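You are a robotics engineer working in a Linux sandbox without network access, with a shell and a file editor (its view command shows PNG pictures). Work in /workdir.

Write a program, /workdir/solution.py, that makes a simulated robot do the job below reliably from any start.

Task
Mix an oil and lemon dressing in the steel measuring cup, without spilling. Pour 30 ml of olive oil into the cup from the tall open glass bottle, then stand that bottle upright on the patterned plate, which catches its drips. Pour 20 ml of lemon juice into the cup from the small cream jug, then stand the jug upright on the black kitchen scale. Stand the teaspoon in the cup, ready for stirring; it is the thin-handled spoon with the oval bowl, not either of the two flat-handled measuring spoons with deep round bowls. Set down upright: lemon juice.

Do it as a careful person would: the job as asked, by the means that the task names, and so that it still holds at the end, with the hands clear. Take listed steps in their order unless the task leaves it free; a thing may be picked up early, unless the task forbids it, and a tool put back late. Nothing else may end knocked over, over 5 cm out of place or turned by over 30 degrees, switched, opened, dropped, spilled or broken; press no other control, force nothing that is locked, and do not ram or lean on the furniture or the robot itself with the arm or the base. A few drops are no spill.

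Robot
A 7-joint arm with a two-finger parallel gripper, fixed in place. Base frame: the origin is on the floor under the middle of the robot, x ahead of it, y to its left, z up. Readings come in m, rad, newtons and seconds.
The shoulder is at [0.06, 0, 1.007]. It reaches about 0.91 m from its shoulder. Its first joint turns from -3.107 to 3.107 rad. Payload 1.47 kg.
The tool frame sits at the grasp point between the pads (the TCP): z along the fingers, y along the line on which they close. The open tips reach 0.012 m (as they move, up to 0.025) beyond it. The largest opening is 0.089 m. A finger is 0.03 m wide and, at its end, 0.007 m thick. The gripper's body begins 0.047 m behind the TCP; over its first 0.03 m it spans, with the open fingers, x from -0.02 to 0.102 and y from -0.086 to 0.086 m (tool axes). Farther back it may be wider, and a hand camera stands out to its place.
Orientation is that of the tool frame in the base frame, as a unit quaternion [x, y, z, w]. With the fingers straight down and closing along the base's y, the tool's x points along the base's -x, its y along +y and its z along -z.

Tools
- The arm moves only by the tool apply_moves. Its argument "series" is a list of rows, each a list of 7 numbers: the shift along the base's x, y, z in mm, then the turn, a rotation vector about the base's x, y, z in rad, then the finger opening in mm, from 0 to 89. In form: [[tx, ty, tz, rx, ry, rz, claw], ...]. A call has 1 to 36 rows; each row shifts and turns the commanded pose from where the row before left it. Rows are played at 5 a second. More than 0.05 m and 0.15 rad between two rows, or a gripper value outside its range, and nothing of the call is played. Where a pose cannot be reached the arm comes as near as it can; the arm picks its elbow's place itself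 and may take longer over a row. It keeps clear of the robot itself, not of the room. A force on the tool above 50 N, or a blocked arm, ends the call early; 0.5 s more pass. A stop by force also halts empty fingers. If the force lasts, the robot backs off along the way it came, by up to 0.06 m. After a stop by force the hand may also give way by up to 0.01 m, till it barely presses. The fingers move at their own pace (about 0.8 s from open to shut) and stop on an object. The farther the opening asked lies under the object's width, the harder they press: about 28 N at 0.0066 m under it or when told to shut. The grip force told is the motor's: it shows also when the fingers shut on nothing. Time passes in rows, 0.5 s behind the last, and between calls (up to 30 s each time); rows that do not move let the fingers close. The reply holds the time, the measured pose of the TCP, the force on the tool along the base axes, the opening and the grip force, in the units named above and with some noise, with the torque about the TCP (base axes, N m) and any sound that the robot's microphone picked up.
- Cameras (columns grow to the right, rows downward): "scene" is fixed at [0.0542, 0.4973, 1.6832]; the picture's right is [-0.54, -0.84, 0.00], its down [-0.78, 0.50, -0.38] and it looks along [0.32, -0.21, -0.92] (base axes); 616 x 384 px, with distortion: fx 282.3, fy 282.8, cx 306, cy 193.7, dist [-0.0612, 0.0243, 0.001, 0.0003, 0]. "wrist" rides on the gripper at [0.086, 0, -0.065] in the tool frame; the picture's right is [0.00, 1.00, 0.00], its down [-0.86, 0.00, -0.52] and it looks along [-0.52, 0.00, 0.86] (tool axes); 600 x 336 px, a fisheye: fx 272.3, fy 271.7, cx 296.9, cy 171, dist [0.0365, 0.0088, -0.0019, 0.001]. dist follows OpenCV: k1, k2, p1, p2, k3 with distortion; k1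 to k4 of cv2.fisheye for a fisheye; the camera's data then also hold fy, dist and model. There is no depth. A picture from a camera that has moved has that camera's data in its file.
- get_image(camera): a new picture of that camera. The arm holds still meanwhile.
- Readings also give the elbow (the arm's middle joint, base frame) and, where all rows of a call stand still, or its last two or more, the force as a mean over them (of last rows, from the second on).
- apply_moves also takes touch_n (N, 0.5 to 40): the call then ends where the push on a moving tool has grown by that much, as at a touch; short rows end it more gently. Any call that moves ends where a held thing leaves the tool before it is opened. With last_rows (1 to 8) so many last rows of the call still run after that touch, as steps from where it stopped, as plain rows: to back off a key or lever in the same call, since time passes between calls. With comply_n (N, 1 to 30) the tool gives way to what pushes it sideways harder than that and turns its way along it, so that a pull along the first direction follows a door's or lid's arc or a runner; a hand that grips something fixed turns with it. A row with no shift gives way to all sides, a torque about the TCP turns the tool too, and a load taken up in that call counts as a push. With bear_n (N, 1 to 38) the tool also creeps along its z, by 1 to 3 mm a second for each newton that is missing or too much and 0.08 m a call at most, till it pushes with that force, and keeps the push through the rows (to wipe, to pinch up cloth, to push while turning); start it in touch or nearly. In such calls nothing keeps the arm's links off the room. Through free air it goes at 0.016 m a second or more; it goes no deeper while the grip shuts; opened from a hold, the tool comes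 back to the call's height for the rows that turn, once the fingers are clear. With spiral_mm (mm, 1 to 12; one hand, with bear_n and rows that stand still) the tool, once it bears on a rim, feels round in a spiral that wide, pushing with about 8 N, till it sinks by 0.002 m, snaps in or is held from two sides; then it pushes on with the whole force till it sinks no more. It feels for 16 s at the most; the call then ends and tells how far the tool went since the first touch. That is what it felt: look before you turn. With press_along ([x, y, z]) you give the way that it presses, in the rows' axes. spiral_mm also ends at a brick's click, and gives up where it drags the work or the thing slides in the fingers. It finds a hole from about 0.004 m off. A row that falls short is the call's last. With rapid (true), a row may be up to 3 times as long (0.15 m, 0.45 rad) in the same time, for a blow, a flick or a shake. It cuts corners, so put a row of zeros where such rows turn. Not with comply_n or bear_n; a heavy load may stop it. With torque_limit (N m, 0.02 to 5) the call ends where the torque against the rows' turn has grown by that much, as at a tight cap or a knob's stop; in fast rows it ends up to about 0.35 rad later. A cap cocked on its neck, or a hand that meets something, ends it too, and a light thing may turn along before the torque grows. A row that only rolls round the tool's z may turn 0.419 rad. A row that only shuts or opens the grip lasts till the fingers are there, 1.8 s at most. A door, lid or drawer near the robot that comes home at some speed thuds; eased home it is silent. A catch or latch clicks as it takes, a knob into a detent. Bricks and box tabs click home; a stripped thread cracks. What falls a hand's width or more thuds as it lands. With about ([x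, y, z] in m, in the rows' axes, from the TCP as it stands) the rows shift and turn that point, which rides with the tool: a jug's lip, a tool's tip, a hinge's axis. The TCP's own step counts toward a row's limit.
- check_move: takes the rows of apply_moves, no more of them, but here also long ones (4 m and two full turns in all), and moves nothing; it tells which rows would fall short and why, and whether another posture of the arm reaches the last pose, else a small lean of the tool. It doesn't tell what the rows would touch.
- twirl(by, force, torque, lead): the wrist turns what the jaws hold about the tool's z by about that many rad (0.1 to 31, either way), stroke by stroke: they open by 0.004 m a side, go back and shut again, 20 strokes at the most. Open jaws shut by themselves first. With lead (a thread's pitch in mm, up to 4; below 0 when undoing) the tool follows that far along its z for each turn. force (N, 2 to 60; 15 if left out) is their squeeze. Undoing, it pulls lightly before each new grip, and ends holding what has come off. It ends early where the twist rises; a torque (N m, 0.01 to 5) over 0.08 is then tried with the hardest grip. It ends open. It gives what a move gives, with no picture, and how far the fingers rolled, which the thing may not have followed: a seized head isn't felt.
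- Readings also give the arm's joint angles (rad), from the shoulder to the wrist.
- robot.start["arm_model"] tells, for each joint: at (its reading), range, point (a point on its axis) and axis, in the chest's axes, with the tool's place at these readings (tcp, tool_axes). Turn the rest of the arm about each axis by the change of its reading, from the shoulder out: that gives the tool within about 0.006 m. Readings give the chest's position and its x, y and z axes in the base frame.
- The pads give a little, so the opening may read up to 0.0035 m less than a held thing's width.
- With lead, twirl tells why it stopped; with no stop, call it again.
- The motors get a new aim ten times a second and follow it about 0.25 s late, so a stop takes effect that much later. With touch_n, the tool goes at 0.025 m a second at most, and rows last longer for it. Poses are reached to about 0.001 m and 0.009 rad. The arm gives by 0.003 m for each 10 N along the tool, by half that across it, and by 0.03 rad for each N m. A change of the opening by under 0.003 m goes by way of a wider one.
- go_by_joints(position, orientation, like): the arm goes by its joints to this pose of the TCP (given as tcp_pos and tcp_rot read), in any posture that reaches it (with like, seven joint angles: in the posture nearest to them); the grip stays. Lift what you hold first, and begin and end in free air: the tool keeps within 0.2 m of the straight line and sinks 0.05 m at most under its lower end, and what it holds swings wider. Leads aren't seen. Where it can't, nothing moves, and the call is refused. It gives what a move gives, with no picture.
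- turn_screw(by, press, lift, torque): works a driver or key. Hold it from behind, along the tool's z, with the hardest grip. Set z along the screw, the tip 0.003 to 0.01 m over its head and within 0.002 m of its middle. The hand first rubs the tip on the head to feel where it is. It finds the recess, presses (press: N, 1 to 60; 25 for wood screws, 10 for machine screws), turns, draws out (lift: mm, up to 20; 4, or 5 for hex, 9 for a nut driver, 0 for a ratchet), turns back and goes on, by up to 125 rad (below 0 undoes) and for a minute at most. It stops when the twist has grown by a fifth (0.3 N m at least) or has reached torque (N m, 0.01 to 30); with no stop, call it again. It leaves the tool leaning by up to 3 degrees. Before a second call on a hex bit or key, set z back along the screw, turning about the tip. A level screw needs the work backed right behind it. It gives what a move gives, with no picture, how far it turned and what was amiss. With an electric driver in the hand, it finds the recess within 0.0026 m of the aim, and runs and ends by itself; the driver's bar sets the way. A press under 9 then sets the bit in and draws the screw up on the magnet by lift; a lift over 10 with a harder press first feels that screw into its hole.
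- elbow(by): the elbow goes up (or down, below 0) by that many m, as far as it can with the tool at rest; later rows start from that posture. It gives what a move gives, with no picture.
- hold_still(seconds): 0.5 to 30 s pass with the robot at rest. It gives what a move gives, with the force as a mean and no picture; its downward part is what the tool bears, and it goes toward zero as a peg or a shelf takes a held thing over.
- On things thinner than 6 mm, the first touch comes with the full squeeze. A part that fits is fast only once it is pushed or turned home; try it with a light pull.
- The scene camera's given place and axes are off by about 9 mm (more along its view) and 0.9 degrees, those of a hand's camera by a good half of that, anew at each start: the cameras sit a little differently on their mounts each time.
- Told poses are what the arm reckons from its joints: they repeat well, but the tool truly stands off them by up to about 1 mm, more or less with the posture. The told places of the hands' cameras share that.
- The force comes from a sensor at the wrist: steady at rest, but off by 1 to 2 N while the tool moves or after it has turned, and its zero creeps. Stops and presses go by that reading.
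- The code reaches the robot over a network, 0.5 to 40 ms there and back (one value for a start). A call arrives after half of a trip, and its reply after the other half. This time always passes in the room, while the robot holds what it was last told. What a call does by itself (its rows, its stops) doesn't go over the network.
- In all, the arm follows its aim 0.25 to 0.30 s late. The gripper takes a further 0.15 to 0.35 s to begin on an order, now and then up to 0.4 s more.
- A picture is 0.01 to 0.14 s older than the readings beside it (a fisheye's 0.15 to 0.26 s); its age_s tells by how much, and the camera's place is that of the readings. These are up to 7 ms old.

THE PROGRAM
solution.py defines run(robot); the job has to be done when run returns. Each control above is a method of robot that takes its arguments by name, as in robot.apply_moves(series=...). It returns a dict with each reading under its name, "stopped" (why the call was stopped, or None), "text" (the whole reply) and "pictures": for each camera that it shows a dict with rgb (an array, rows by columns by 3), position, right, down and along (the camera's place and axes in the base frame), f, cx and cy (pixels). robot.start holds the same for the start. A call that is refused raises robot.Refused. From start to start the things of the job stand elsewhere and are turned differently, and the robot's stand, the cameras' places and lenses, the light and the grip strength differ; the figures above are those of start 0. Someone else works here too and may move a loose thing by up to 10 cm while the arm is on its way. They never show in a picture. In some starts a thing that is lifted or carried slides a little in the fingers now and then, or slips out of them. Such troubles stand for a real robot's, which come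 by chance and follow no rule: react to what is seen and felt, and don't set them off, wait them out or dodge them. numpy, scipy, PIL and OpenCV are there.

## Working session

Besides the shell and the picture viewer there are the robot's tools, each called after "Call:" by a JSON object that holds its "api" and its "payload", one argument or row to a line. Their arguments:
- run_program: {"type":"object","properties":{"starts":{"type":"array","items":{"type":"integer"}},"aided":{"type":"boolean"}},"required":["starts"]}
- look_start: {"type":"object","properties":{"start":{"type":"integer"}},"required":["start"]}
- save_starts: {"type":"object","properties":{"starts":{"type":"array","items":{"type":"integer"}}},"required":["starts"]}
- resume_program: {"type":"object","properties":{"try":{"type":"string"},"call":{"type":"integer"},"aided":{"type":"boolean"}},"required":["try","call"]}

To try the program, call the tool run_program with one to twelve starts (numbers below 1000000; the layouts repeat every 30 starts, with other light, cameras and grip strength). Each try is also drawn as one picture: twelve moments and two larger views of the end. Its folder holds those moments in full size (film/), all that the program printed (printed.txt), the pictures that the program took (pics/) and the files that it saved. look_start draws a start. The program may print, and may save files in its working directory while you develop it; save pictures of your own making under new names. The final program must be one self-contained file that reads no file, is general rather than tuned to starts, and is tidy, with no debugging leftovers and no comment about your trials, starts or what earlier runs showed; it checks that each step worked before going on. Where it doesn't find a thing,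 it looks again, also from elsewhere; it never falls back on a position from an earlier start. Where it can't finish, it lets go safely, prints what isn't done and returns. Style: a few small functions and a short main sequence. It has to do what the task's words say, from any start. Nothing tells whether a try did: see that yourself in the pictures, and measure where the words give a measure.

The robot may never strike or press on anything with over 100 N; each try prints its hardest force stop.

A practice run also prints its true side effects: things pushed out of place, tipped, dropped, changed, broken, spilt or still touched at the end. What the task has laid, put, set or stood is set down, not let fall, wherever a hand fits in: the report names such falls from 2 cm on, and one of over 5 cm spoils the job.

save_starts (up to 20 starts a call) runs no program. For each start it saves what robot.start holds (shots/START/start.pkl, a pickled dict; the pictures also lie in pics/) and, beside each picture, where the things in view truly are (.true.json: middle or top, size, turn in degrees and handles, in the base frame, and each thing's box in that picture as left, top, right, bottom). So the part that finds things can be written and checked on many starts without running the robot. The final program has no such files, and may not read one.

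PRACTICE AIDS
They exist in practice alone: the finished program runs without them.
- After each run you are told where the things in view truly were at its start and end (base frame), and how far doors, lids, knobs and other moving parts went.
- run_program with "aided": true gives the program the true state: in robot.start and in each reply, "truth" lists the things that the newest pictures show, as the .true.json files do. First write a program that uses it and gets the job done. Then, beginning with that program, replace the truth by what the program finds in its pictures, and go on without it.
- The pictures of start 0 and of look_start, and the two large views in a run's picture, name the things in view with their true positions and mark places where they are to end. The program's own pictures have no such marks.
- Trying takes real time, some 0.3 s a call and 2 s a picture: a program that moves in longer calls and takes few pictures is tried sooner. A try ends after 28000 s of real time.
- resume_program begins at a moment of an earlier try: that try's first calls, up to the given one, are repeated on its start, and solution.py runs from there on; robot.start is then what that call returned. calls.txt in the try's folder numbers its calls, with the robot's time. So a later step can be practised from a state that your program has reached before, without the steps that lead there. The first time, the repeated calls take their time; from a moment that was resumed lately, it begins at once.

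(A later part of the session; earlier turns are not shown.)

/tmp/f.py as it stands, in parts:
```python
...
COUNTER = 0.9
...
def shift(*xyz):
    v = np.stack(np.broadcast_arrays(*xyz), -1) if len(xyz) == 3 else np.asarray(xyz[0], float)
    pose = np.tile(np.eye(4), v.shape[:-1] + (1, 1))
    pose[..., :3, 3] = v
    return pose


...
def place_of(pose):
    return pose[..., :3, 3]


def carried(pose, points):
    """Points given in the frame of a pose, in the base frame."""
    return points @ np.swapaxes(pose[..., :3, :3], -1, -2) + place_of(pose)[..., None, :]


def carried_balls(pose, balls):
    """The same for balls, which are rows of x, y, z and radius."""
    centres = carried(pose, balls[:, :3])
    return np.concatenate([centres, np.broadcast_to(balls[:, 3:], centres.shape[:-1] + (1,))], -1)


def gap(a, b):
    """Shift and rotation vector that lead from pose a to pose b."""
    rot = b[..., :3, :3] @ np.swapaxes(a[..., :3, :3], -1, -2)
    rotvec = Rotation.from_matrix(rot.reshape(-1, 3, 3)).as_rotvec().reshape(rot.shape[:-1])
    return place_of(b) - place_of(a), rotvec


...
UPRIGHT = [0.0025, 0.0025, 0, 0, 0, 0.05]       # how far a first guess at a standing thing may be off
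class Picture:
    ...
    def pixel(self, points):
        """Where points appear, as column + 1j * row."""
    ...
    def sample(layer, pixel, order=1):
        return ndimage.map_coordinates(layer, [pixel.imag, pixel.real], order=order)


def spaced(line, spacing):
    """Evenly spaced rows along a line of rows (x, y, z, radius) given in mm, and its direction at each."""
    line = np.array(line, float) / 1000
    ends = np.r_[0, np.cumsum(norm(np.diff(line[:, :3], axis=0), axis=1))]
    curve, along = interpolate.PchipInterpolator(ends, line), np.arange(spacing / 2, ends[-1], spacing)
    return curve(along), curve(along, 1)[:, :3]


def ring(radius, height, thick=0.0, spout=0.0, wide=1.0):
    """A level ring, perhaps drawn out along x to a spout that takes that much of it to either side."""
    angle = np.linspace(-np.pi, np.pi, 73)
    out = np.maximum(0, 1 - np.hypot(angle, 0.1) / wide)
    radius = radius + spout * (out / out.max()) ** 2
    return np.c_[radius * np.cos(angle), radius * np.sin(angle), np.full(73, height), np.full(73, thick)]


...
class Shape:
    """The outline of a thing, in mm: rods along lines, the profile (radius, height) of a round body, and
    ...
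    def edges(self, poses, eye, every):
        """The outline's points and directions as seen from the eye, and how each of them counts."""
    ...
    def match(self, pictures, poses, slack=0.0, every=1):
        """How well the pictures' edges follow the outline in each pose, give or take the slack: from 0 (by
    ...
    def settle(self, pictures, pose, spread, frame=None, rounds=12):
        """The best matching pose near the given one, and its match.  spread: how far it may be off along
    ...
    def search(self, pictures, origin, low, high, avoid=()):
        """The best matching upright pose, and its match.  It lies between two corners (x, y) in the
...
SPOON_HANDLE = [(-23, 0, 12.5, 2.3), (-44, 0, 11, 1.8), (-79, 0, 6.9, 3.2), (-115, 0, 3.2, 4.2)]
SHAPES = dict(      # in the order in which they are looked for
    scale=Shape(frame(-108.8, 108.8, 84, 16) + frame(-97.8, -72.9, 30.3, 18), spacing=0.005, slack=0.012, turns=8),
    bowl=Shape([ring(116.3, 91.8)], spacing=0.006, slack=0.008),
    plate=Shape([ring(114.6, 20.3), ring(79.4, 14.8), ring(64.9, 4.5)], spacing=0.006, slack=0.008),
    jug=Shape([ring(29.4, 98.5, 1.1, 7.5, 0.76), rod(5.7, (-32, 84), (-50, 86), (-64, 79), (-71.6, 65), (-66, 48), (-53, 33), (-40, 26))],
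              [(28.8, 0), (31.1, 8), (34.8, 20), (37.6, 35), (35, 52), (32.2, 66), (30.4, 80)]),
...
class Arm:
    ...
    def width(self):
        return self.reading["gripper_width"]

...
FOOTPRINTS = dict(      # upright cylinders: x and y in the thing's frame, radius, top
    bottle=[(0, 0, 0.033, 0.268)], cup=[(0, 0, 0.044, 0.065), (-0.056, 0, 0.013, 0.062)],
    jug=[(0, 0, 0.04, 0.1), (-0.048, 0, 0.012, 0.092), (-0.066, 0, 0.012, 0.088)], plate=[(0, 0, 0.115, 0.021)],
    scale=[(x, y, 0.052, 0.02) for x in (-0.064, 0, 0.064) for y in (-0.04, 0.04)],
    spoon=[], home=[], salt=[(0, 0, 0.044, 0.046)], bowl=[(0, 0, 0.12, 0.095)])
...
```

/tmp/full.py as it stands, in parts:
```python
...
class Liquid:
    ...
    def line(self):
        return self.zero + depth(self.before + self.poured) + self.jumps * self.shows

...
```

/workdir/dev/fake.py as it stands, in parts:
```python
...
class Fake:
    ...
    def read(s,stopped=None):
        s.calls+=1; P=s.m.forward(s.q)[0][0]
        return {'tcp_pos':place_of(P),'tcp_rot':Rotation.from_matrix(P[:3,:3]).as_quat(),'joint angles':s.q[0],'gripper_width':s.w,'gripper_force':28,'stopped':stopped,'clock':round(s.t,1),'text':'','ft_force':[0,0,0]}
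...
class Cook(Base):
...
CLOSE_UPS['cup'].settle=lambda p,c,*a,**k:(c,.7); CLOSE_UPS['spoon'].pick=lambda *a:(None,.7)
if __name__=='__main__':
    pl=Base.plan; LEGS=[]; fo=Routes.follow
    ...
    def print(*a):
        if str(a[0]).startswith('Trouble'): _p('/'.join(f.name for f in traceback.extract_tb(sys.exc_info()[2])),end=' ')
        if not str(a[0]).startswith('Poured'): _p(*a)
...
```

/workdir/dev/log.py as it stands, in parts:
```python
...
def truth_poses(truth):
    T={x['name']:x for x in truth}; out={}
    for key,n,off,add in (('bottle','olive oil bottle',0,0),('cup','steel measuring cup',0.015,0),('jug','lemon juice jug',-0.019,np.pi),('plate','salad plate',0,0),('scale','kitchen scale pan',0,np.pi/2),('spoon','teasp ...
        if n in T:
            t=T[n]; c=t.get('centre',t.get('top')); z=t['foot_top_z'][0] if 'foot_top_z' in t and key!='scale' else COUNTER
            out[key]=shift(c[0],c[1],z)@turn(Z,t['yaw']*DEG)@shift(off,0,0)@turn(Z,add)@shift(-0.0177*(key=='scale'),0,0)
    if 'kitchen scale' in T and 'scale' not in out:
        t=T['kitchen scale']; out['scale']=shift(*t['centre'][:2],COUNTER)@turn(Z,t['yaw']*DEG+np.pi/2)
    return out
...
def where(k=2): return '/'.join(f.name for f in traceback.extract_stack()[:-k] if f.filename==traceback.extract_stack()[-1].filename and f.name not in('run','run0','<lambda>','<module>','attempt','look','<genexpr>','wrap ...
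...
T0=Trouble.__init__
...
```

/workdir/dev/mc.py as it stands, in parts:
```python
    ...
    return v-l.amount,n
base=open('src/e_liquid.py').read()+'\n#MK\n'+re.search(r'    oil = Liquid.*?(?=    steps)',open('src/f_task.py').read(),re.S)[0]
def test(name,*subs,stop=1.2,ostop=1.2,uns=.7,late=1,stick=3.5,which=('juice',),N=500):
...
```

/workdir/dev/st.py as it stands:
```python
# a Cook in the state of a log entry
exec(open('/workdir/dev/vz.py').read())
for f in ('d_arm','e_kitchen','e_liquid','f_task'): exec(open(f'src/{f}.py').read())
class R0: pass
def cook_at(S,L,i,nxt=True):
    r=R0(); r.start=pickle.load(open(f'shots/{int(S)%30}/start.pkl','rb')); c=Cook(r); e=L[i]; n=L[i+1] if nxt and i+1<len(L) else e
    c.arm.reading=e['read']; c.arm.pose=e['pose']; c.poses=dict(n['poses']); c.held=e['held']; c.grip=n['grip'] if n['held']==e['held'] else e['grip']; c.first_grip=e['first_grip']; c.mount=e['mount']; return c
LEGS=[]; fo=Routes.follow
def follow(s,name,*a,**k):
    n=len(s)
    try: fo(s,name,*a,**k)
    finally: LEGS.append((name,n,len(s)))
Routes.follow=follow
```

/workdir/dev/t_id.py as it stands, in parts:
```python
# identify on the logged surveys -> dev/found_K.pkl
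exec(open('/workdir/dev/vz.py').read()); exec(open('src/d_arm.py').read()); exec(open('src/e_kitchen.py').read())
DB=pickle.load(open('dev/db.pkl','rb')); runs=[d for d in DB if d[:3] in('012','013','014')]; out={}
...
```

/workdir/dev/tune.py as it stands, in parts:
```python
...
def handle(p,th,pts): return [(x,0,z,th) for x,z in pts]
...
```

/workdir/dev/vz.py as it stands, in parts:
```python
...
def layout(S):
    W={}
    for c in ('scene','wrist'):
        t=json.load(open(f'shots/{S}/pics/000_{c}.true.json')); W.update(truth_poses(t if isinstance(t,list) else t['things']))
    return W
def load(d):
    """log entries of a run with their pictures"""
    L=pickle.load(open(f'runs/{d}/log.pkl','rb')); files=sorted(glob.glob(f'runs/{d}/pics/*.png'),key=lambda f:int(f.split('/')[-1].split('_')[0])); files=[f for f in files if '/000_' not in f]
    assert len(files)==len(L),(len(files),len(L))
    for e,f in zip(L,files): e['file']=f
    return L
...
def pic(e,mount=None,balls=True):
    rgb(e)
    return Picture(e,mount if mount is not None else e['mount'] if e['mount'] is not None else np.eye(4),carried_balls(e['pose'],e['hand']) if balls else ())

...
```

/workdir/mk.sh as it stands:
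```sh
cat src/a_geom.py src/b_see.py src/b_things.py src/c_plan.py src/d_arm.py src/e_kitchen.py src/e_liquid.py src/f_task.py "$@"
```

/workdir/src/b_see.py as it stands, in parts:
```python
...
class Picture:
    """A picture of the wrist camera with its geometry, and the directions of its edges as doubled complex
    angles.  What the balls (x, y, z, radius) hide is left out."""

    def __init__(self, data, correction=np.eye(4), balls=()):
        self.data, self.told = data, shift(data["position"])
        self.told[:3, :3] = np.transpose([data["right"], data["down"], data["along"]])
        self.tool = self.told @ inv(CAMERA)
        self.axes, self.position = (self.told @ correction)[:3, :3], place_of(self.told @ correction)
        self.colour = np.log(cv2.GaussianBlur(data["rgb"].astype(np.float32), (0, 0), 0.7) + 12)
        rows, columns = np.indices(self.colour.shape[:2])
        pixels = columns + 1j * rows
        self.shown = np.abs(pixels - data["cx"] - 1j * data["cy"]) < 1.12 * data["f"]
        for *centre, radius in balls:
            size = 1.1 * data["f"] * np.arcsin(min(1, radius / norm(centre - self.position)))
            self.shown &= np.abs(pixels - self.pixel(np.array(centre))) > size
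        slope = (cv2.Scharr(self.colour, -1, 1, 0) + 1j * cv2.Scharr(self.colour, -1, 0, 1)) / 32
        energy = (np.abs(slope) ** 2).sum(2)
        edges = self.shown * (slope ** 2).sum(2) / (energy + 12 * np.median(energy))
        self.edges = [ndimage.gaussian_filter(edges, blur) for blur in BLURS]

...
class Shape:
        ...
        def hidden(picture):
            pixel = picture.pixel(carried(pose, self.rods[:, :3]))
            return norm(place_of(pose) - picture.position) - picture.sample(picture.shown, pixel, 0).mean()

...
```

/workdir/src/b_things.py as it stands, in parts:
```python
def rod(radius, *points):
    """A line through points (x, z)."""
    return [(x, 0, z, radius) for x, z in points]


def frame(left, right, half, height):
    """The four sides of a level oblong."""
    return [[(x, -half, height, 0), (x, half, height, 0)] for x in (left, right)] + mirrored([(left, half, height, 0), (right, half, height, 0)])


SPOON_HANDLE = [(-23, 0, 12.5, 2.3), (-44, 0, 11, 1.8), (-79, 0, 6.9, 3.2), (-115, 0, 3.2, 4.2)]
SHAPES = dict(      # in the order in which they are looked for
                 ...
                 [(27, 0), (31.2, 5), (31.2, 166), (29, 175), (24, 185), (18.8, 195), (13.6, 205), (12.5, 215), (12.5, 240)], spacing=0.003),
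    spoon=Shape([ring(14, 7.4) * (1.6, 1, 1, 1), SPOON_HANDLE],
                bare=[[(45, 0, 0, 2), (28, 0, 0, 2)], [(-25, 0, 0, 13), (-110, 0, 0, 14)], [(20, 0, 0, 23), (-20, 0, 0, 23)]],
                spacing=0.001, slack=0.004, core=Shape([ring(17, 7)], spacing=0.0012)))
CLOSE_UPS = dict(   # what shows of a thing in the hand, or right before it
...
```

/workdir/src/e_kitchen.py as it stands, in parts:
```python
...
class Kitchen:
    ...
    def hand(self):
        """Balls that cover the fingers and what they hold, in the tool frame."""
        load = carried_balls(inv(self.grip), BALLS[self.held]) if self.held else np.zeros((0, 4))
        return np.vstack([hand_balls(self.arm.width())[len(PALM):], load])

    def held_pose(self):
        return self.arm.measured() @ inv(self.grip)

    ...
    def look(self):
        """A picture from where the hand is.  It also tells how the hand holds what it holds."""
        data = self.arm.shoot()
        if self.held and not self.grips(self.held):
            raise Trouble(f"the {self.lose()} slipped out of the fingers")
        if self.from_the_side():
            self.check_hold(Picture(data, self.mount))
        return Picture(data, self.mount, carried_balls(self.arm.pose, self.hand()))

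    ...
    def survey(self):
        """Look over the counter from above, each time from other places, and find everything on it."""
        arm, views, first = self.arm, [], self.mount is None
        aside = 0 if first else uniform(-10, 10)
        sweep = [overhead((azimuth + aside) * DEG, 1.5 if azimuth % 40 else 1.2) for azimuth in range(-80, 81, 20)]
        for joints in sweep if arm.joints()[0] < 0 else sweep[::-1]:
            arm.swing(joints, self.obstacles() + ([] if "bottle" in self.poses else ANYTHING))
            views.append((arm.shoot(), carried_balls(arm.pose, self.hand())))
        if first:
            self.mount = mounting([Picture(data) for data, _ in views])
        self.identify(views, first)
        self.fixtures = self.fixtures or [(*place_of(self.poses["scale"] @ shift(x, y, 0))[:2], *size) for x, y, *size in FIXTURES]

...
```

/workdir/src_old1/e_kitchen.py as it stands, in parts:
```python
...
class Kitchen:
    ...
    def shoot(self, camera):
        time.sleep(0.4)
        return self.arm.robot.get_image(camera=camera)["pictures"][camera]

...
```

View /workdir/v/s.png

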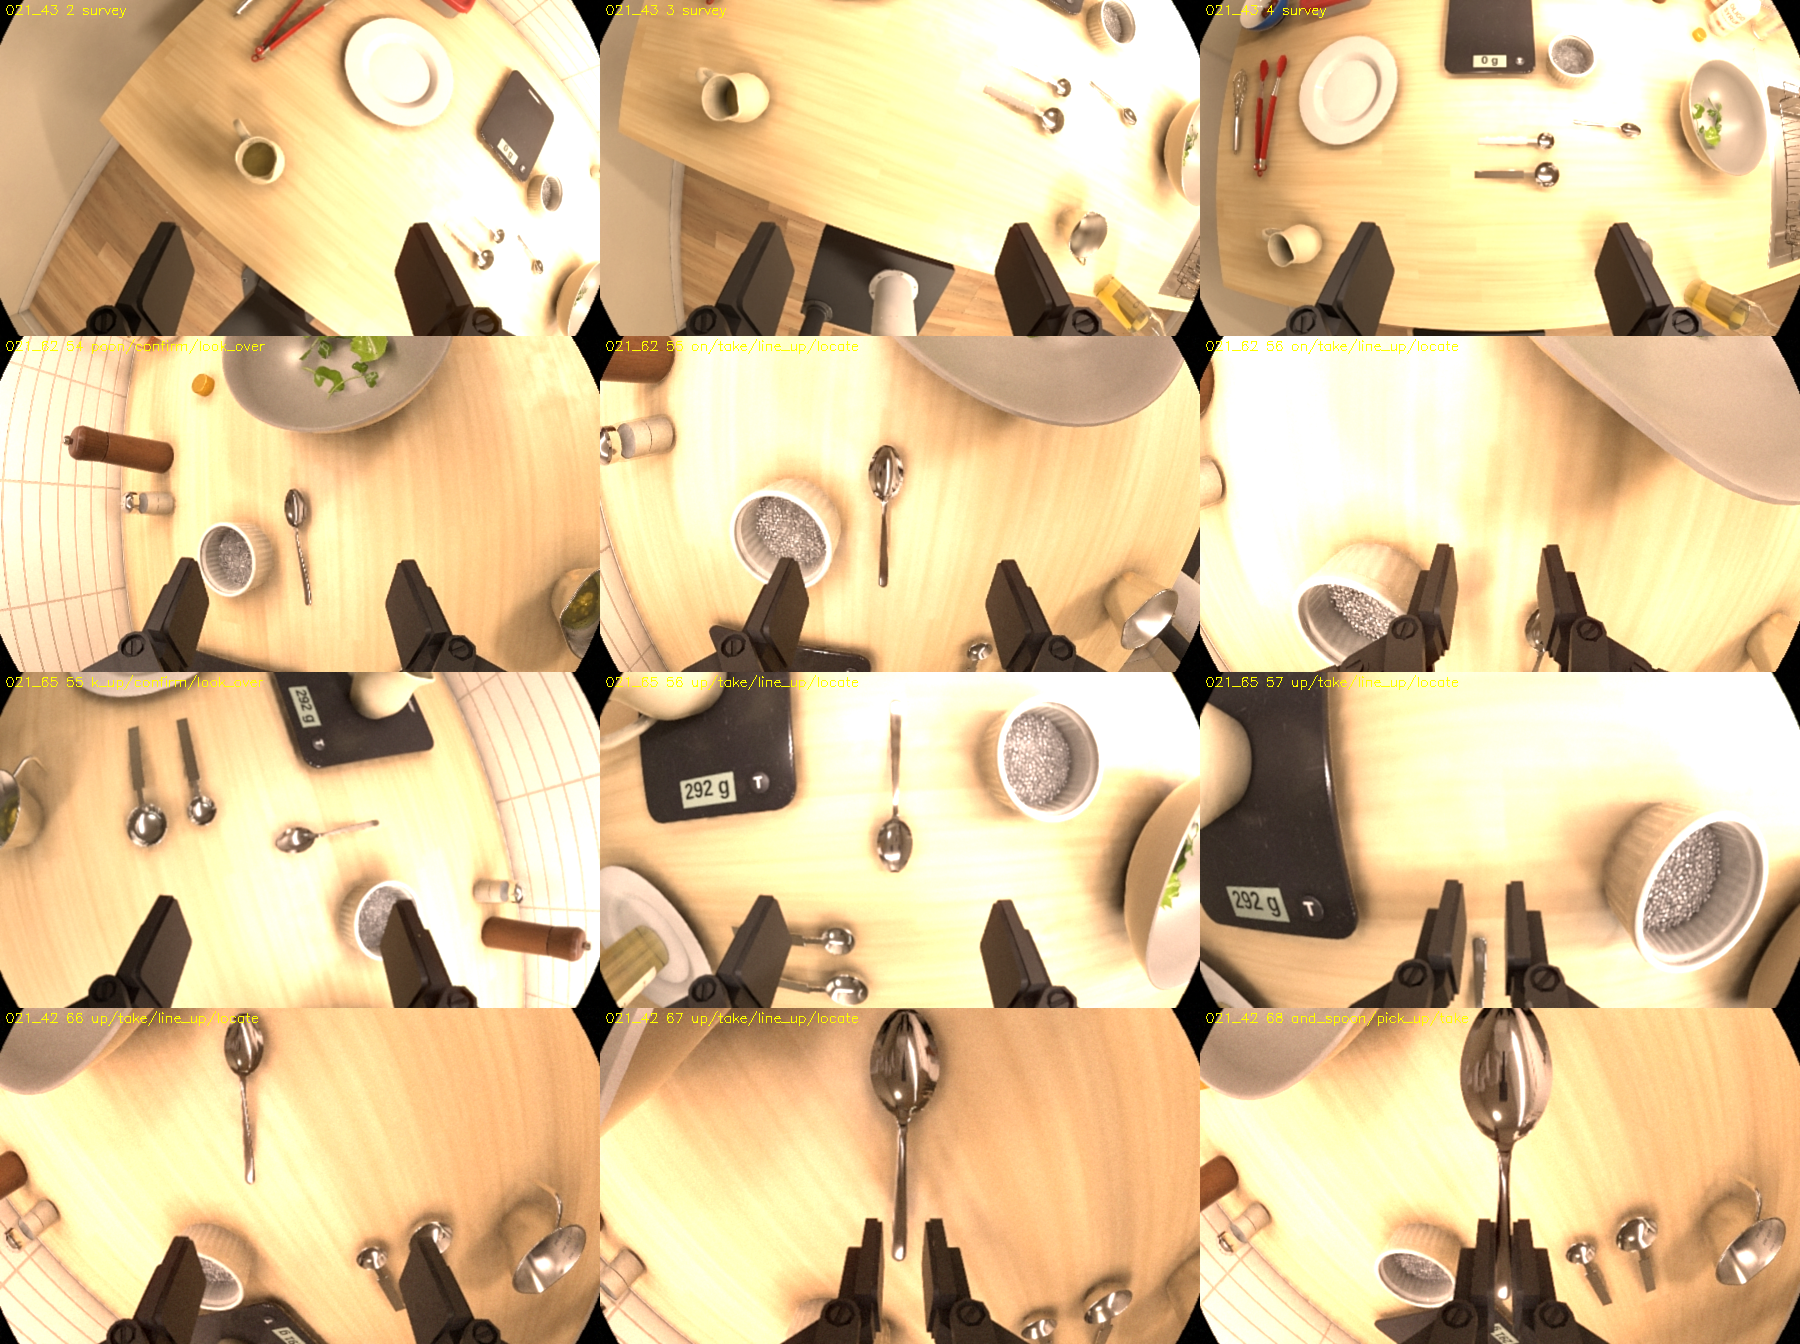

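```bash
cd /workdir; cat > dev/sd.py <<'EOF'
# spoon candidates (true and false) in single pictures: python3 dev/sd.py part
exec(open('/workdir/dev/st.py').read()); import os
part=int(sys.argv[1]); out=[]; sh=SHAPES['spoon']
dirs=[d[5:] for d in sorted(glob.glob('runs/021_start*')+glob.glob('runs/01[69]_start*')) if os.path.exists(d+'/log.pkl')]
for d in dirs[part::2]:
    S=int(d.split('start')[1]); L=load(d); T0=layout(S%30).get('spoon'); taken=False
    for i,e in enumerate(L):
        tag=e['tag']; sp='spoon' in tag and e['held'] is None and 'survey' not in tag and 'in_cup' not in tag
        if e['held']=='spoon': taken=True
        if not(sp or tag.endswith('confirm/look_over') and ('set_down' in tag or i%2)): continue
        p=pic(e); ray=p.axes[:,2]; c=p.position+ray*(COUNTER-p.position[2])/ray[2]
        T=e['true'].get('spoon') if d[:3]!='021' else None
        if T is None and not taken: T=T0 if T0 is not None else None
        org=e['poses']['spoon'] if sp else shift(*c); r=.13 if sp else .25
        avoid=[(x,y,rad) for o,P in e['poses'].items() if o in('cup','plate','scale','salt','bowl','jug','bottle') for x,y,rad in [(*place_of(P@shift(a,b,0))[:2],rr) for a,b,rr,_ in FOOTPRINTS[o]]]
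        for k in range(2):
            try: pose,m=sh.search([p],org,(-r,-r),(r,r),avoid)
            except Exception: break
            avoid.append((*place_of(pose)[:2],.025))
            out.append(dict(d=d,i=i,tag=tag,sp=sp,pose=pose,m=m,T=T,next=L[min(i+1,len(L)-1)]['poses'].get('spoon')))
        e.pop('rgb')
pickle.dump(out,open(f'dev/sd{part}.pkl','wb'))
EOF
(OMP_NUM_THREADS=1 timeout 560 python3 dev/sd.py 0 & OMP_NUM_THREADS=1 timeout 560 python3 dev/sd.py 1; wait); ls -la dev/sd*.pkl
```

```text
-rw-r--r-- 1 agent agent 109778 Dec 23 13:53 dev/sd0.pkl
-rw-r--r-- 1 agent agent 121986 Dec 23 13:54 dev/sd1.pkl
```

```bash
cd /workdir && cat > dev/sd2.py <<'EOF'
exec(open('/workdir/dev/st.py').read())
D=pickle.load(open('dev/sd0.pkl','rb'))+pickle.load(open('dev/sd1.pkl','rb'))
bowl=Shape([ring(14,7.4)*(1.6,1,1,1)],spacing=.001); handle=Shape([SPOON_HANDLE],spacing=.001)
bares=[Shape([l],spacing=.001) for l in [[(45,0,0,2),(28,0,0,2)],[(-25,0,0,13),(-110,0,0,14)],[(20,0,0,23),(-20,0,0,23)]]]
Ls={}; last=None
for r in D:
    if r['d'] not in Ls: Ls={r['d']:load(r['d'])}
    e=Ls[r['d']][r['i']]
    if last!=(r['d'],r['i']): p=pic(e); last=(r['d'],r['i']); e.pop('rgb'); im=p.data['rgb'] if 'rgb' in p.data else cv2.imread(e['file'])[...,::-1]
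    P,m=SHAPES['spoon'].settle([p],r['pose'],UPRIGHT,rounds=7); r['pose']=P
    f=[m,bowl.match([p],P[None])[0],handle.match([p],P[None])[0]]
    for b in bares:
        px=p.pixel(next(b.edges(P[None],p.position,1))[0]); f.append(np.abs(p.sample(p.edges[0],px)).mean())
    col=lambda pts:np.stack([p.sample(p.colour[...,k],p.pixel(carried(P,pts/1000))) for k in range(3)],1)
    ins=col(np.vstack([(ring(a,5)*(1.6,1,1,1))[:,:3] for a in(4,8,11)])); outs=col((ring(20,0)*(1.45,1,1,1))[:,:3]); h=col(spaced(SPOON_HANDLE,.002)[0][:,:3]*1000)
    f+=[np.median(outs.mean(1))-ins.mean(),np.median(h[:,0]-h[:,1])-np.median(outs[:,0]-outs[:,1])]
    f+=[p.sample(p.shown,p.pixel(carried(P,s.rods[:,:3])),0).mean() for s in(bowl,handle)]
    r['f']=np.array(f)
    c=p.pixel(carried(P,np.array([[-.045,0,0]]))[0]); s=.09*272/norm(place_of(P)-p.position); a=np.angle(p.pixel(place_of(P))-c)
    M=cv2.getRotationMatrix2D((c.real,c.imag),np.degrees(a),60/s); M[:,2]+=(60-c.real,25-c.imag); r['crop']=cv2.warpAffine(np.ascontiguousarray(im[...,::-1]),M,(120,50),flags=cv2.INTER_CUBIC)
pickle.dump(D,open('dev/sd.pkl','wb'))
D=sorted([r for r in D if r['f'][0]>.27],key=lambda r:-r['f'][0]); D=[r for r in D if r['f'][0]<.53]; print(len(D))
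ims=[]
for k,r in enumerate(D[:120]):
    im=np.vstack([r['crop'],np.zeros((14,120,3),'u1')]); cv2.putText(im,'%d %.0f b%.0f h%.0f'%(k,*(100*r['f'][:3])),(0,61),0,.4,(0,255,255),1); ims.append(im)
while len(ims)%12: ims.append(ims[0]*0)
cv2.imwrite('v/s.png',np.vstack([np.hstack(ims[i:i+12]) for i in range(0,len(ims),12)]))
EOF
python3 dev/sd2.py
```

```text
411
```

View /workdir/v/s.png

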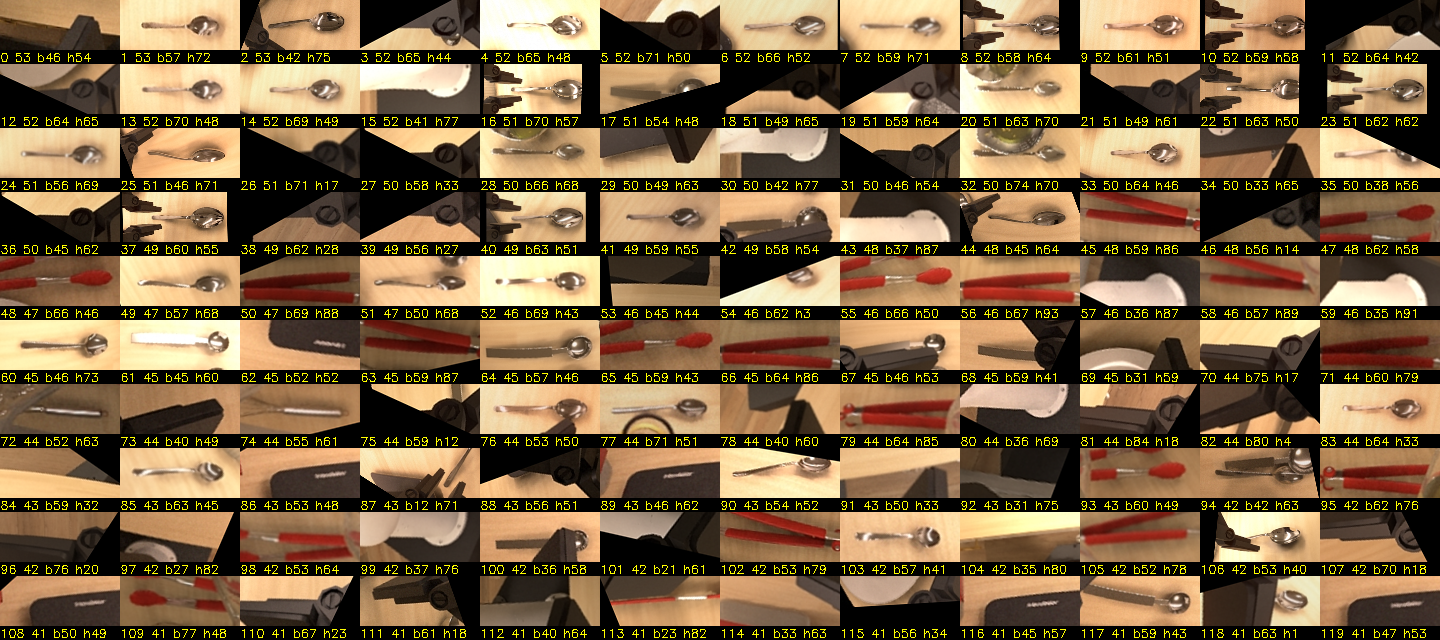

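```bash
cd /workdir && cat > dev/sd3.py <<'EOF'
# rectified patches (1 mm) of all candidates, log colour
exec(open('/workdir/dev/st.py').read())
D=[r for r in pickle.load(open('dev/sd.pkl','rb')) if r['f'][0]>.24]; Ls={}; last=None
x,y=np.meshgrid(np.arange(-135,46),np.arange(-30,31)); z=np.interp(x,[-115,-79,-44,-23,-15],[3.2,6.9,11,12.5,7.4])
for r in D:
    if r['d'] not in Ls: Ls={r['d']:load(r['d'])}
    e=Ls[r['d']][r['i']]
    if last!=(r['d'],r['i']): p=pic(e); last=(r['d'],r['i']); e.pop('rgb')
    px=p.pixel(carried(r['pose'],np.dstack([x,y,z]).reshape(-1,3)/1000)).reshape(x.shape)
    r['patch']=np.dstack([p.sample(p.colour[...,k],px) for k in range(3)]).astype('f2'); r['shown']=p.sample(p.shown,px,0); r['edge']=p.sample(p.edges[0],px).astype('c8')
    r['level']=np.percentile(p.colour[p.shown].mean(1),70); r['far']=norm(place_of(r['pose'])-p.position)
    near=lambda T:T is not None and norm(gap(T,r['pose'])[0][:2])<.008 and abs(gap(T,r['pose'])[1][2])<.15
    r['true']=near(r['T']) or r['sp'] and near(r['next']) and r['d']!='021_start43' and r['f'][0]>.45
pickle.dump(D,open('dev/sdp.pkl','wb')); print(len(D),sum(r['true'] for r in D))
EOF
python3 dev/sd3.py; cat > dev/sd4.py <<'EOF'
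import pickle,numpy as np,cv2
D=pickle.load(open('dev/sdp.pkl','rb'))
x,y=np.meshgrid(np.arange(-135,46),np.arange(-30,31))
def sheet(R,label,n=120):
    ims=[]
    for k,r in enumerate(R[:n]):
        im=np.vstack([r['crop'],np.zeros((14,120,3),'u1')]); cv2.putText(im,label(r),(0,61),0,.36,(0,255,0) if r['true'] else (0,255,255),1); ims.append(im)
    while len(ims)%12: ims.append(ims[0]*0)
    return np.vstack([np.hstack(ims[i:i+12]) for i in range(0,len(ims),12)])
if __name__=='__main__':
    T=[r for r in D if r['true']]
    rel=lambda r:np.where(r['shown'][...,None],r['patch'].astype('f4')-np.median(r['patch'][[0,1,-1,-2]].reshape(-1,3).astype('f4'),0),np.nan)
    M=np.nanmedian([rel(r) for r in T],0); 
    im=np.vstack([np.clip(200+M.mean(2)*200,0,255),np.clip(128+(M[...,2]-M[...,0])*400,0,255)]).astype('u1')
    im=cv2.cvtColor(cv2.resize(im,None,fx=4,fy=4,interpolation=0),cv2.COLOR_GRAY2BGR)
    s=sheet(sorted(T,key=lambda r:r['f'][0]),lambda r:'%s:%d %.0f'%(r['d'][1:3]+r['d'][9:],r['i'],100*r['f'][0]),36)
    cv2.imwrite('v/s.png',np.vstack([np.pad(im,((0,0),(0,1440-im.shape[1]),(0,0))),s]))
EOF
python3 dev/sd4.py 2>/dev/null
```

```text
625 183
```

View /workdir/v/s.png

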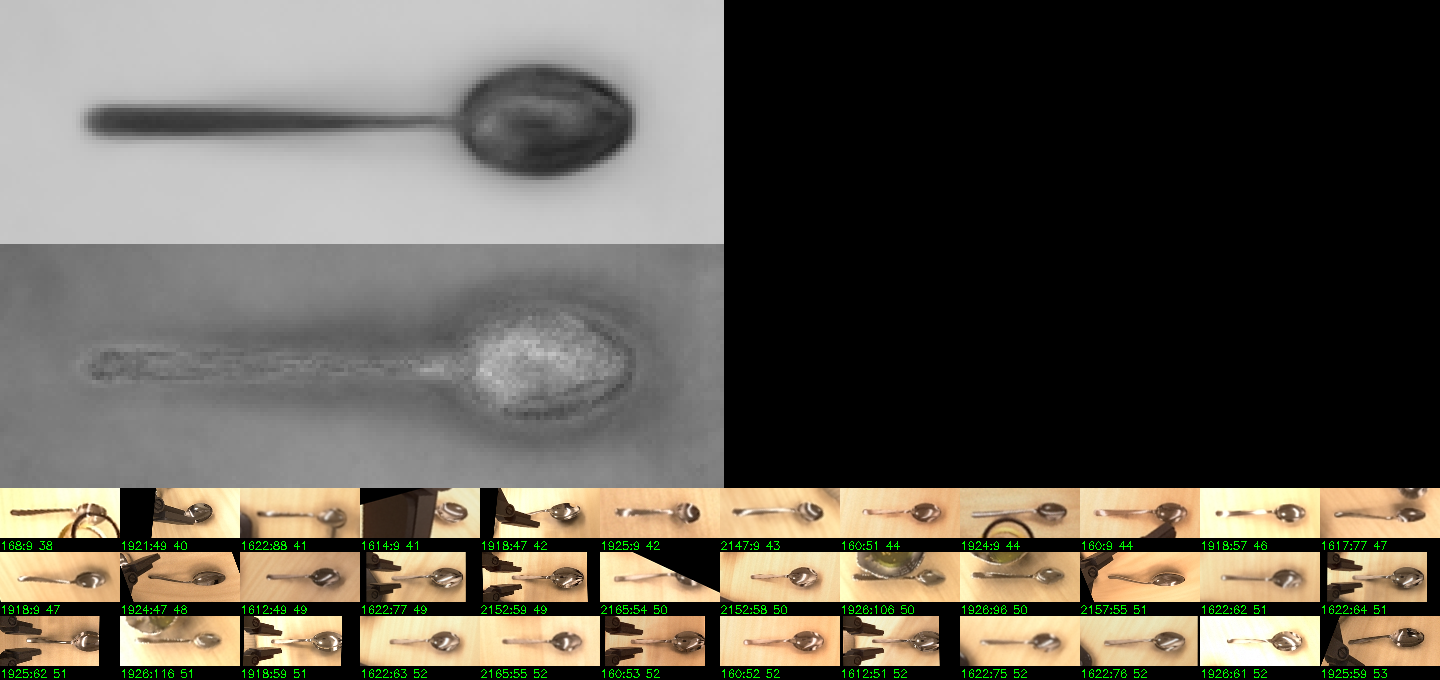

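```bash
cd /workdir && cat > dev/sd5.py <<'EOF'
exec(open('dev/sd4.py').read().split("if __name__")[0])
from scipy import ndimage
a=np.linspace(-2.7,2.7,40); hx=np.linspace(-112,-30,20); hw=np.interp(hx,[-115,-79,-44,-23],[4.2,3.2,1.8,2.3])
def feat(r,i=2.5,o=3,oh=2.7,c=.2):
    P=r['patch'].astype('f4'); lum=P[...,0]
    S=lambda L,u,v,order=1:ndimage.map_coordinates(L,[v+30,u+135],order=order)
    bi=((22.4-i)*np.cos(a),(14-i)*np.sin(a)); bo=((22.4+o)*np.cos(a),(14+o)*np.sin(a)); hi=(np.r_[hx,hx],np.zeros(40)); ho=(np.r_[hx,hx],np.r_[hw+oh,-hw-oh])
    out=[]
    for I,O in((bi,bo),(hi,ho)):
        ok=S(r['shown'],*I,0)&S(r['shown'],*O,0); d=np.clip((S(lum,*O)-S(lum,*I))/c,-1,1)
        out.append((d*ok).sum()/max(ok.sum(),20))
    red=np.median(S(P[...,0]-P[...,1],*hi)); bg=np.median(S(P.mean(2),*bo))-r['level']
    return [*out,red,bg]
for r in D: r['g']=feat(r)
G=np.array([r['g'] for r in D]); t=np.array([r['true'] for r in D]); m=np.array([r['f'][0] for r in D])
print('true pct',np.percentile(G[t],[0,2,10,50,100],axis=0).round(2))
for r in D: r['s']=r['f'][0]*0+r['g'][0]*.6+r['g'][1]*.4
lab=lambda r:'%.0f %.0f %.0f r%.0f g%.0f'%(100*r['f'][0],100*r['g'][0],100*r['g'][1],10*r['g'][2],10*r['g'][3])
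cv2.imwrite('v/s.png',np.vstack([sheet(sorted([r for r in D if r['true']],key=lambda r:r['s']),lab,24),sheet(sorted([r for r in D if not r['true'] and r['g'][2]<.7],key=lambda r:-r['s']),lab,96)]))
EOF
python3 dev/sd5.py
```

```text
true pct [[-0.12  0.    0.   -5.35]
 [ 0.46  0.04  0.06 -5.31]
 [ 0.6   0.39  0.16 -0.41]
 [ 0.85  0.94  0.23 -0.16]
 [ 1.    1.    0.36  0.11]]
```

View /workdir/v/s.png

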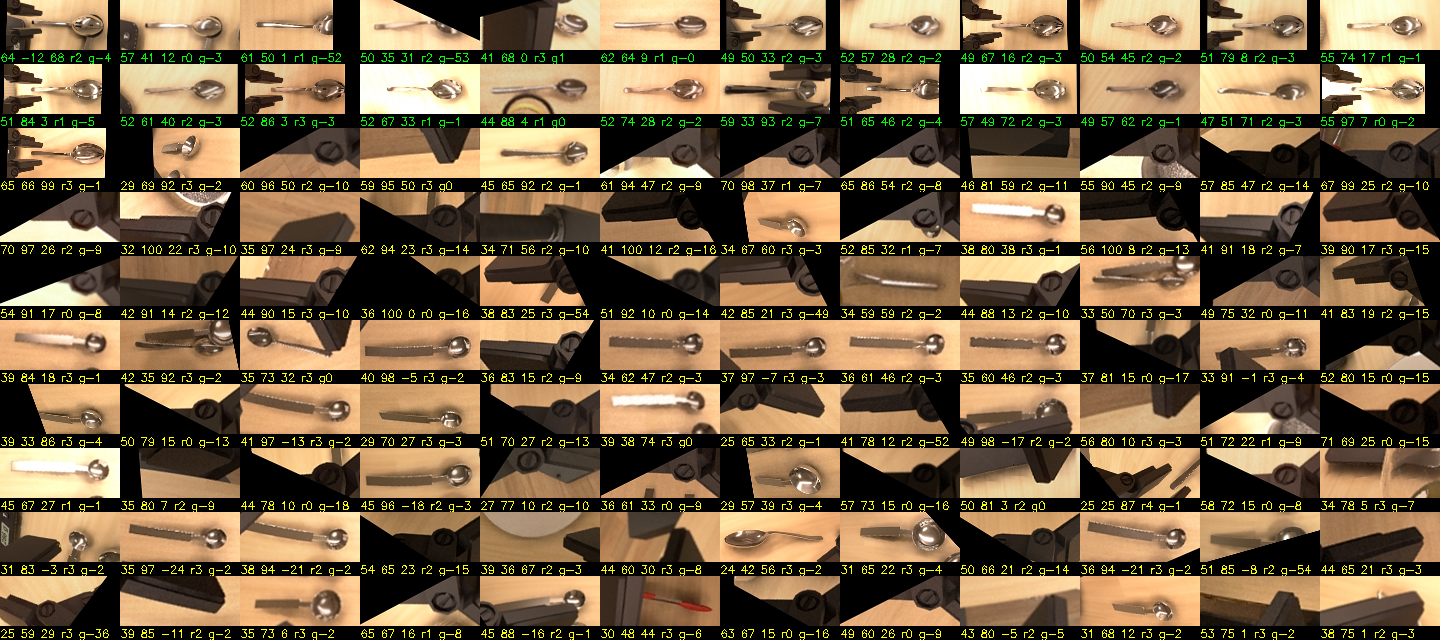

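```bash
cd /workdir && cat > /tmp/t1.py <<'EOF'
exec(open('/workdir/dev/st.py').read())
x,y=np.meshgrid(np.arange(-85,86,.5),np.arange(-25,25.1,.5)); A=dict(big=[],small=[])
for S in (3,7,8,9,18,19,20,21,23,24,25,26):
    L=load(f'019_start{S}')
    for e in L[9:]:
        if not e['truth'] or e['held']: continue
        T=truth_poses(e['truth'])
        for n,z in(('big',.015),('small',.011)):
            if n not in T: continue
            ray=place_of(T[n])-np.array(e['position'])
            if norm(ray)<.42 and -ray[2]/norm(ray)>.9:
                p=pic(e); px=p.pixel(carried(T[n],np.dstack([x/1000,y/1000,0*x+z]).reshape(-1,3))).reshape(x.shape); ok=p.sample(p.shown,px,0)
                im=p.sample(p.colour[...,0],px); A[n].append(np.where(ok,im-np.median(im),np.nan))
        e.pop('rgb',None)
print([len(a) for a in A.values()],[ (t['name'],t.get('size'),t.get('foot_top_z')) for t in L[4]['truth'] if 'spoon' in t['name']])
im=np.vstack([np.clip(200+200*np.nanmedian(a,0),0,255) for a in A.values()]).astype('u1'); im=cv2.cvtColor(cv2.resize(im,None,fx=3,fy=3),cv2.COLOR_GRAY2BGR)
for u in range(-80,81,10): cv2.line(im,((u+85)*6,295),((u+85)*6,310),(0,0,255)); cv2.putText(im,str(u),((u+85)*6-10,325),0,.4,(0,0,255))
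for c in(151,454):
    for v in range(-20,21,5): cv2.line(im,(0,c+v*6),(15,c+v*6),(0,0,255))
ims=[]
for d,i in(('021_start42',66),('021_start42',67),('021_start62',56)):
    e=load(d)[i]; p=pic(e); a=e['rgb'][...,::-1].copy(); a[~p.shown]=a[~p.shown]//2+(90,0,0); ims.append(a)
cv2.imwrite('v/s.png',np.vstack([np.pad(im,((0,0),(0,1800-im.shape[1]),(0,0))),np.hstack(ims)]))
EOF
python3 /tmp/t1.py 2>&1 | grep -v Warn
```

```text
[16, 20] [('teaspoon', [0.14, 0.029, 0.014], [0.9, 0.914]), ('small measuring spoon', [0.138, 0.03, 0.013], [0.9, 0.913]), ('big measuring spoon', [0.15, 0.043, 0.018], [0.9, 0.918])]
```

View /workdir/v/s.png

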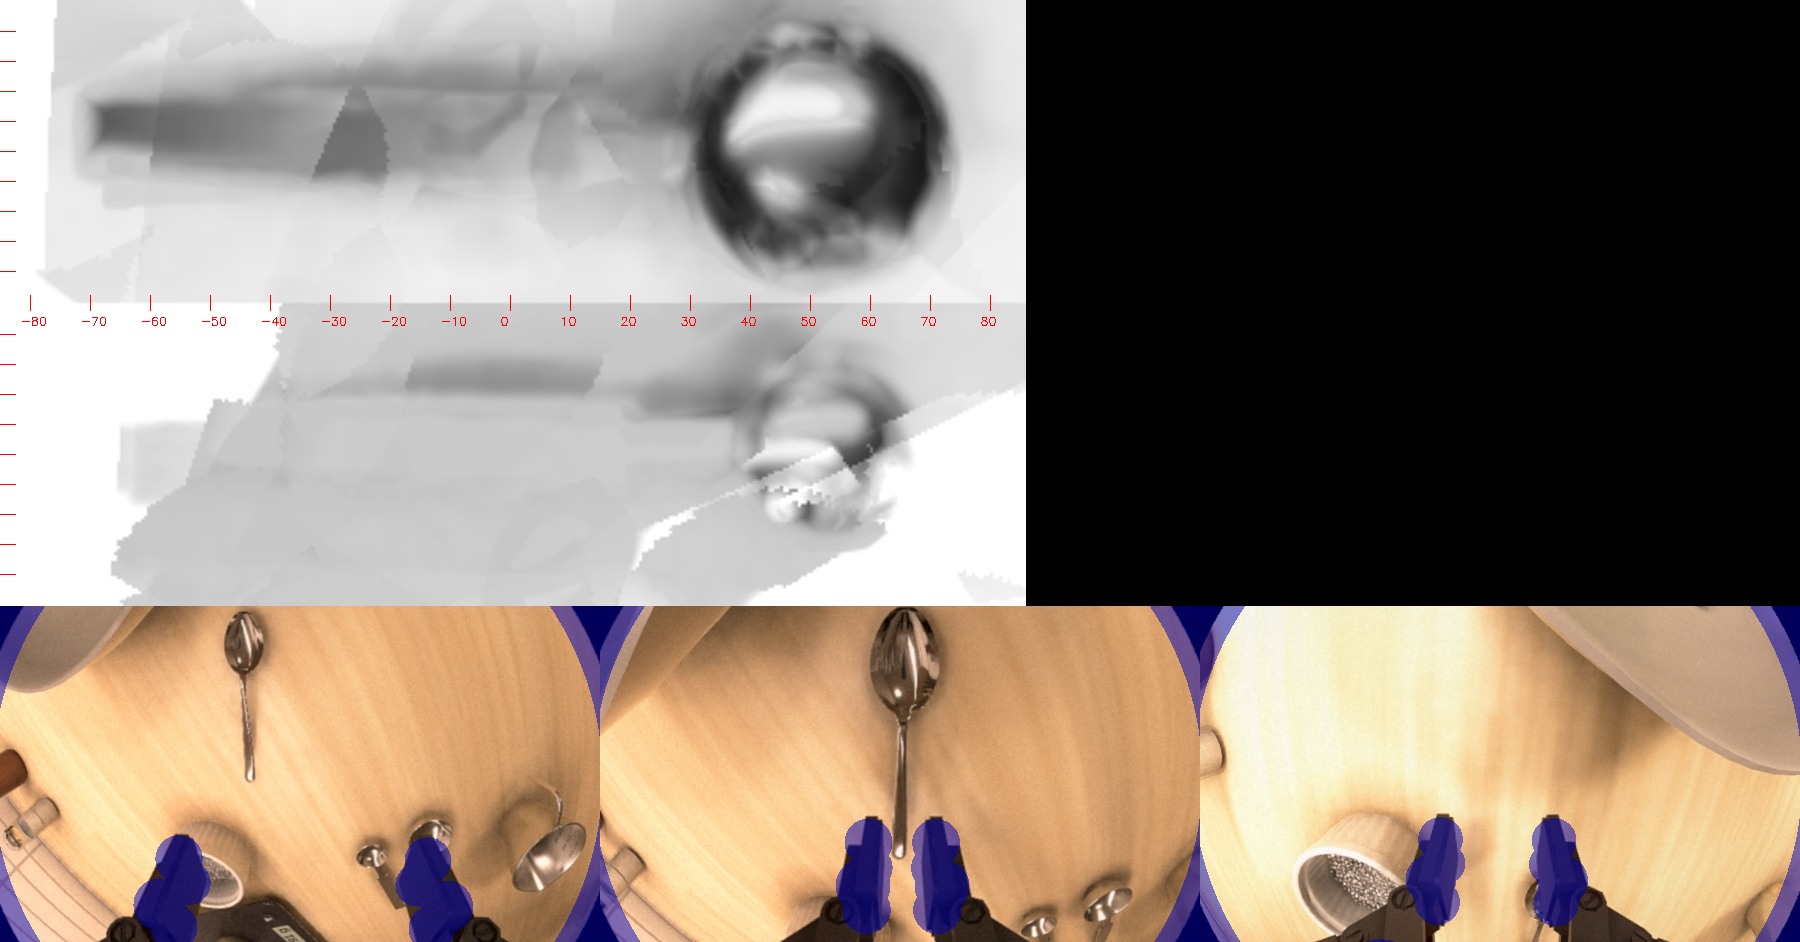

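```bash
cd /workdir && rm -rf src_old6 && cp -r src src_old6 && cat > /tmp/ed.py <<'EOF'
def sub(f,a,b,n=1):
    s=open(f).read(); assert s.count(a)==n,(a,s.count(a)); open(f,'w').write(s.replace(a,b))
k='src/e_kitchen.py'; t='src/f_task.py'; b='src/b_see.py'; h='src/b_things.py'
sub(b,'''    angles.  What the balls (x, y, z, radius) hide is left out."""''','''    angles.  What the balls (x, y, z, radius) hide is left out, and so are red things, as none is needed."""''')
sub(b,'''        for *centre, radius in balls:''','''        self.shown &= ~ndimage.binary_dilation(ndimage.binary_opening(self.colour @ (1, -1, 0) > 0.8), iterations=3)
        for *centre, radius in balls:''')
sub(h,'''SPOON_HANDLE = [''','''class Teaspoon(Shape):
    """Much else has its outline, so it must also be dark on the bright counter, and less like a measuring spoon."""
    rivals = [Shape([ring(radius, 0.87 * radius), rod(7, (-radius - 21, 0.7 * radius), (-radius - 107, 1))], spacing=0.001) for radius in (14.7, 21)]

    @staticmethod
    def stands_out(picture, pose):
        """The part of the bowl's outline that is darker within than without."""
        within, without = (picture.pixel(carried(pose, ring(1, 7)[:, :3] * (radius + 8.4, radius, 1) / 1000)) for radius in (11.5, 17))
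        light, shown = picture.colour[..., 0], picture.sample(picture.shown, without, 0)
        darker = picture.sample(light, without) > np.maximum(picture.sample(light, within) + 0.08, np.percentile(light, 70) - 0.7)
        return (darker & shown).sum() / max(shown.sum(), 30)

    def trust(self, pictures, pose):
        rival = max(shape.trust(pictures, shape.settle(pictures, pose, [0.006, 0.004, 0, 0, 0, 0.05])[0]) for shape in self.rivals)
        match = super().trust(pictures, pose)
        return match * (match > rival) * (max(self.stands_out(picture, pose) for picture in pictures) > 0.45)


SPOON_HANDLE = [''')
sub(h,'''    spoon=Shape([ring(14, 7.4) * (1.6, 1, 1, 1), SPOON_HANDLE],
                bare=[[(45, 0, 0, 2), (28, 0, 0, 2)], [(-25, 0, 0, 13), (-110, 0, 0, 14)], [(20, 0, 0, 23), (-20, 0, 0, 23)]],
                spacing''','''    spoon=Teaspoon([ring(14, 7.4) * (1.6, 1, 1, 1), SPOON_HANDLE],
                   bare=[[(45, 0, 0, 2), (28, 0, 0, 2)], [(-25, 0, 0, 13), (-110, 0, 0, 14)], [(20, 0, 0, 23), (-20, 0, 0, 23)]],
                   spacing''')
sub(k,'''    def held_pose(self):''','''    def hidden(self):
        """Balls that cover all that the hand hides from its camera, in the base frame."""
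        y, tip = self.arm.width() / 2, 0.025 - 1.6 * self.arm.width() ** 2
        knuckles = [(0.012, side * (y + out), tip - back, 0.012) for side in (-1, 1) for out, back in ((0.01, 0.048), (0.024, 0.057))]
        return carried_balls(self.arm.pose, np.vstack([self.hand(), knuckles]))

    def held_pose(self):''')
sub(k,'''Picture(data, self.mount, carried_balls(self.arm.pose, self.hand()))''','''Picture(data, self.mount, self.hidden())''')
sub(k,'''(arm.shoot(), carried_balls(arm.pose, self.hand()))''','''(arm.shoot(), self.hidden())''')
sub('dev/vz.py','''carried_balls(e['pose'],e['hand']) if balls else ())''','''hid(e) if balls else ())
def hid(e):
    w=e['read']['gripper_width']; y,tip=w/2,.025-1.6*w*w
    return carried_balls(e['pose'],np.vstack([e['hand'],[(0.012, side * (y + out), tip - back, 0.012) for side in (-1, 1) for out, back in ((0.01, 0.048), (0.024, 0.057))]]))''')
EOF
python3 /tmp/ed.py; cat > dev/sd6.py <<'EOF'
exec(open('/workdir/dev/st.py').read())
D=pickle.load(open('dev/sdp.pkl','rb')); part=int(sys.argv[1]); D=D[:len(D)//2] if part else D[len(D)//2:]; Ls={}; last=None; sh=SHAPES['spoon']
for r in D:
    if r['d'] not in Ls: Ls={r['d']:load(r['d'])}
    e=Ls[r['d']][r['i']]
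    if last!=(r['d'],r['i']): p=pic(e); last=(r['d'],r['i']); e.pop('rgb')
    P=r['pose']; r['h']=[Shape.trust(sh,[p],P),*(s.settle([p],P,[.006,.004,0,0,0,.05])[1] for s in sh.rivals),sh.stands_out(p,P)]
    for k in('patch','edge','shown'): del r[k]
pickle.dump(D,open(f'/tmp/h{part}.pkl','wb'))
EOF
(OMP_NUM_THREADS=1 python3 dev/sd6.py 0 & OMP_NUM_THREADS=1 python3 dev/sd6.py 1; wait); cat > dev/sd7.py <<'EOF'
exec(open('dev/sd4.py').read().split("if __name__")[0])
D=pickle.load(open('/tmp/h0.pkl','rb'))+pickle.load(open('/tmp/h1.pkl','rb'))
lab=lambda r:'%.0f r%.0f,%.0f s%.0f'%tuple(100*np.array(r['h']))
s=lambda r:min(r['h'][0]-.3,r['h'][0]-max(r['h'][1:3]),(r['h'][3]-.45)/2)
cv2.imwrite('v/s.png',np.vstack([sheet(sorted([r for r in D if r['true']],key=s),lab,36),sheet(sorted([r for r in D if not r['true']],key=lambda r:-s(r)),lab,60)]))
EOF
python3 dev/sd7.py
```

```text
(no output)
```

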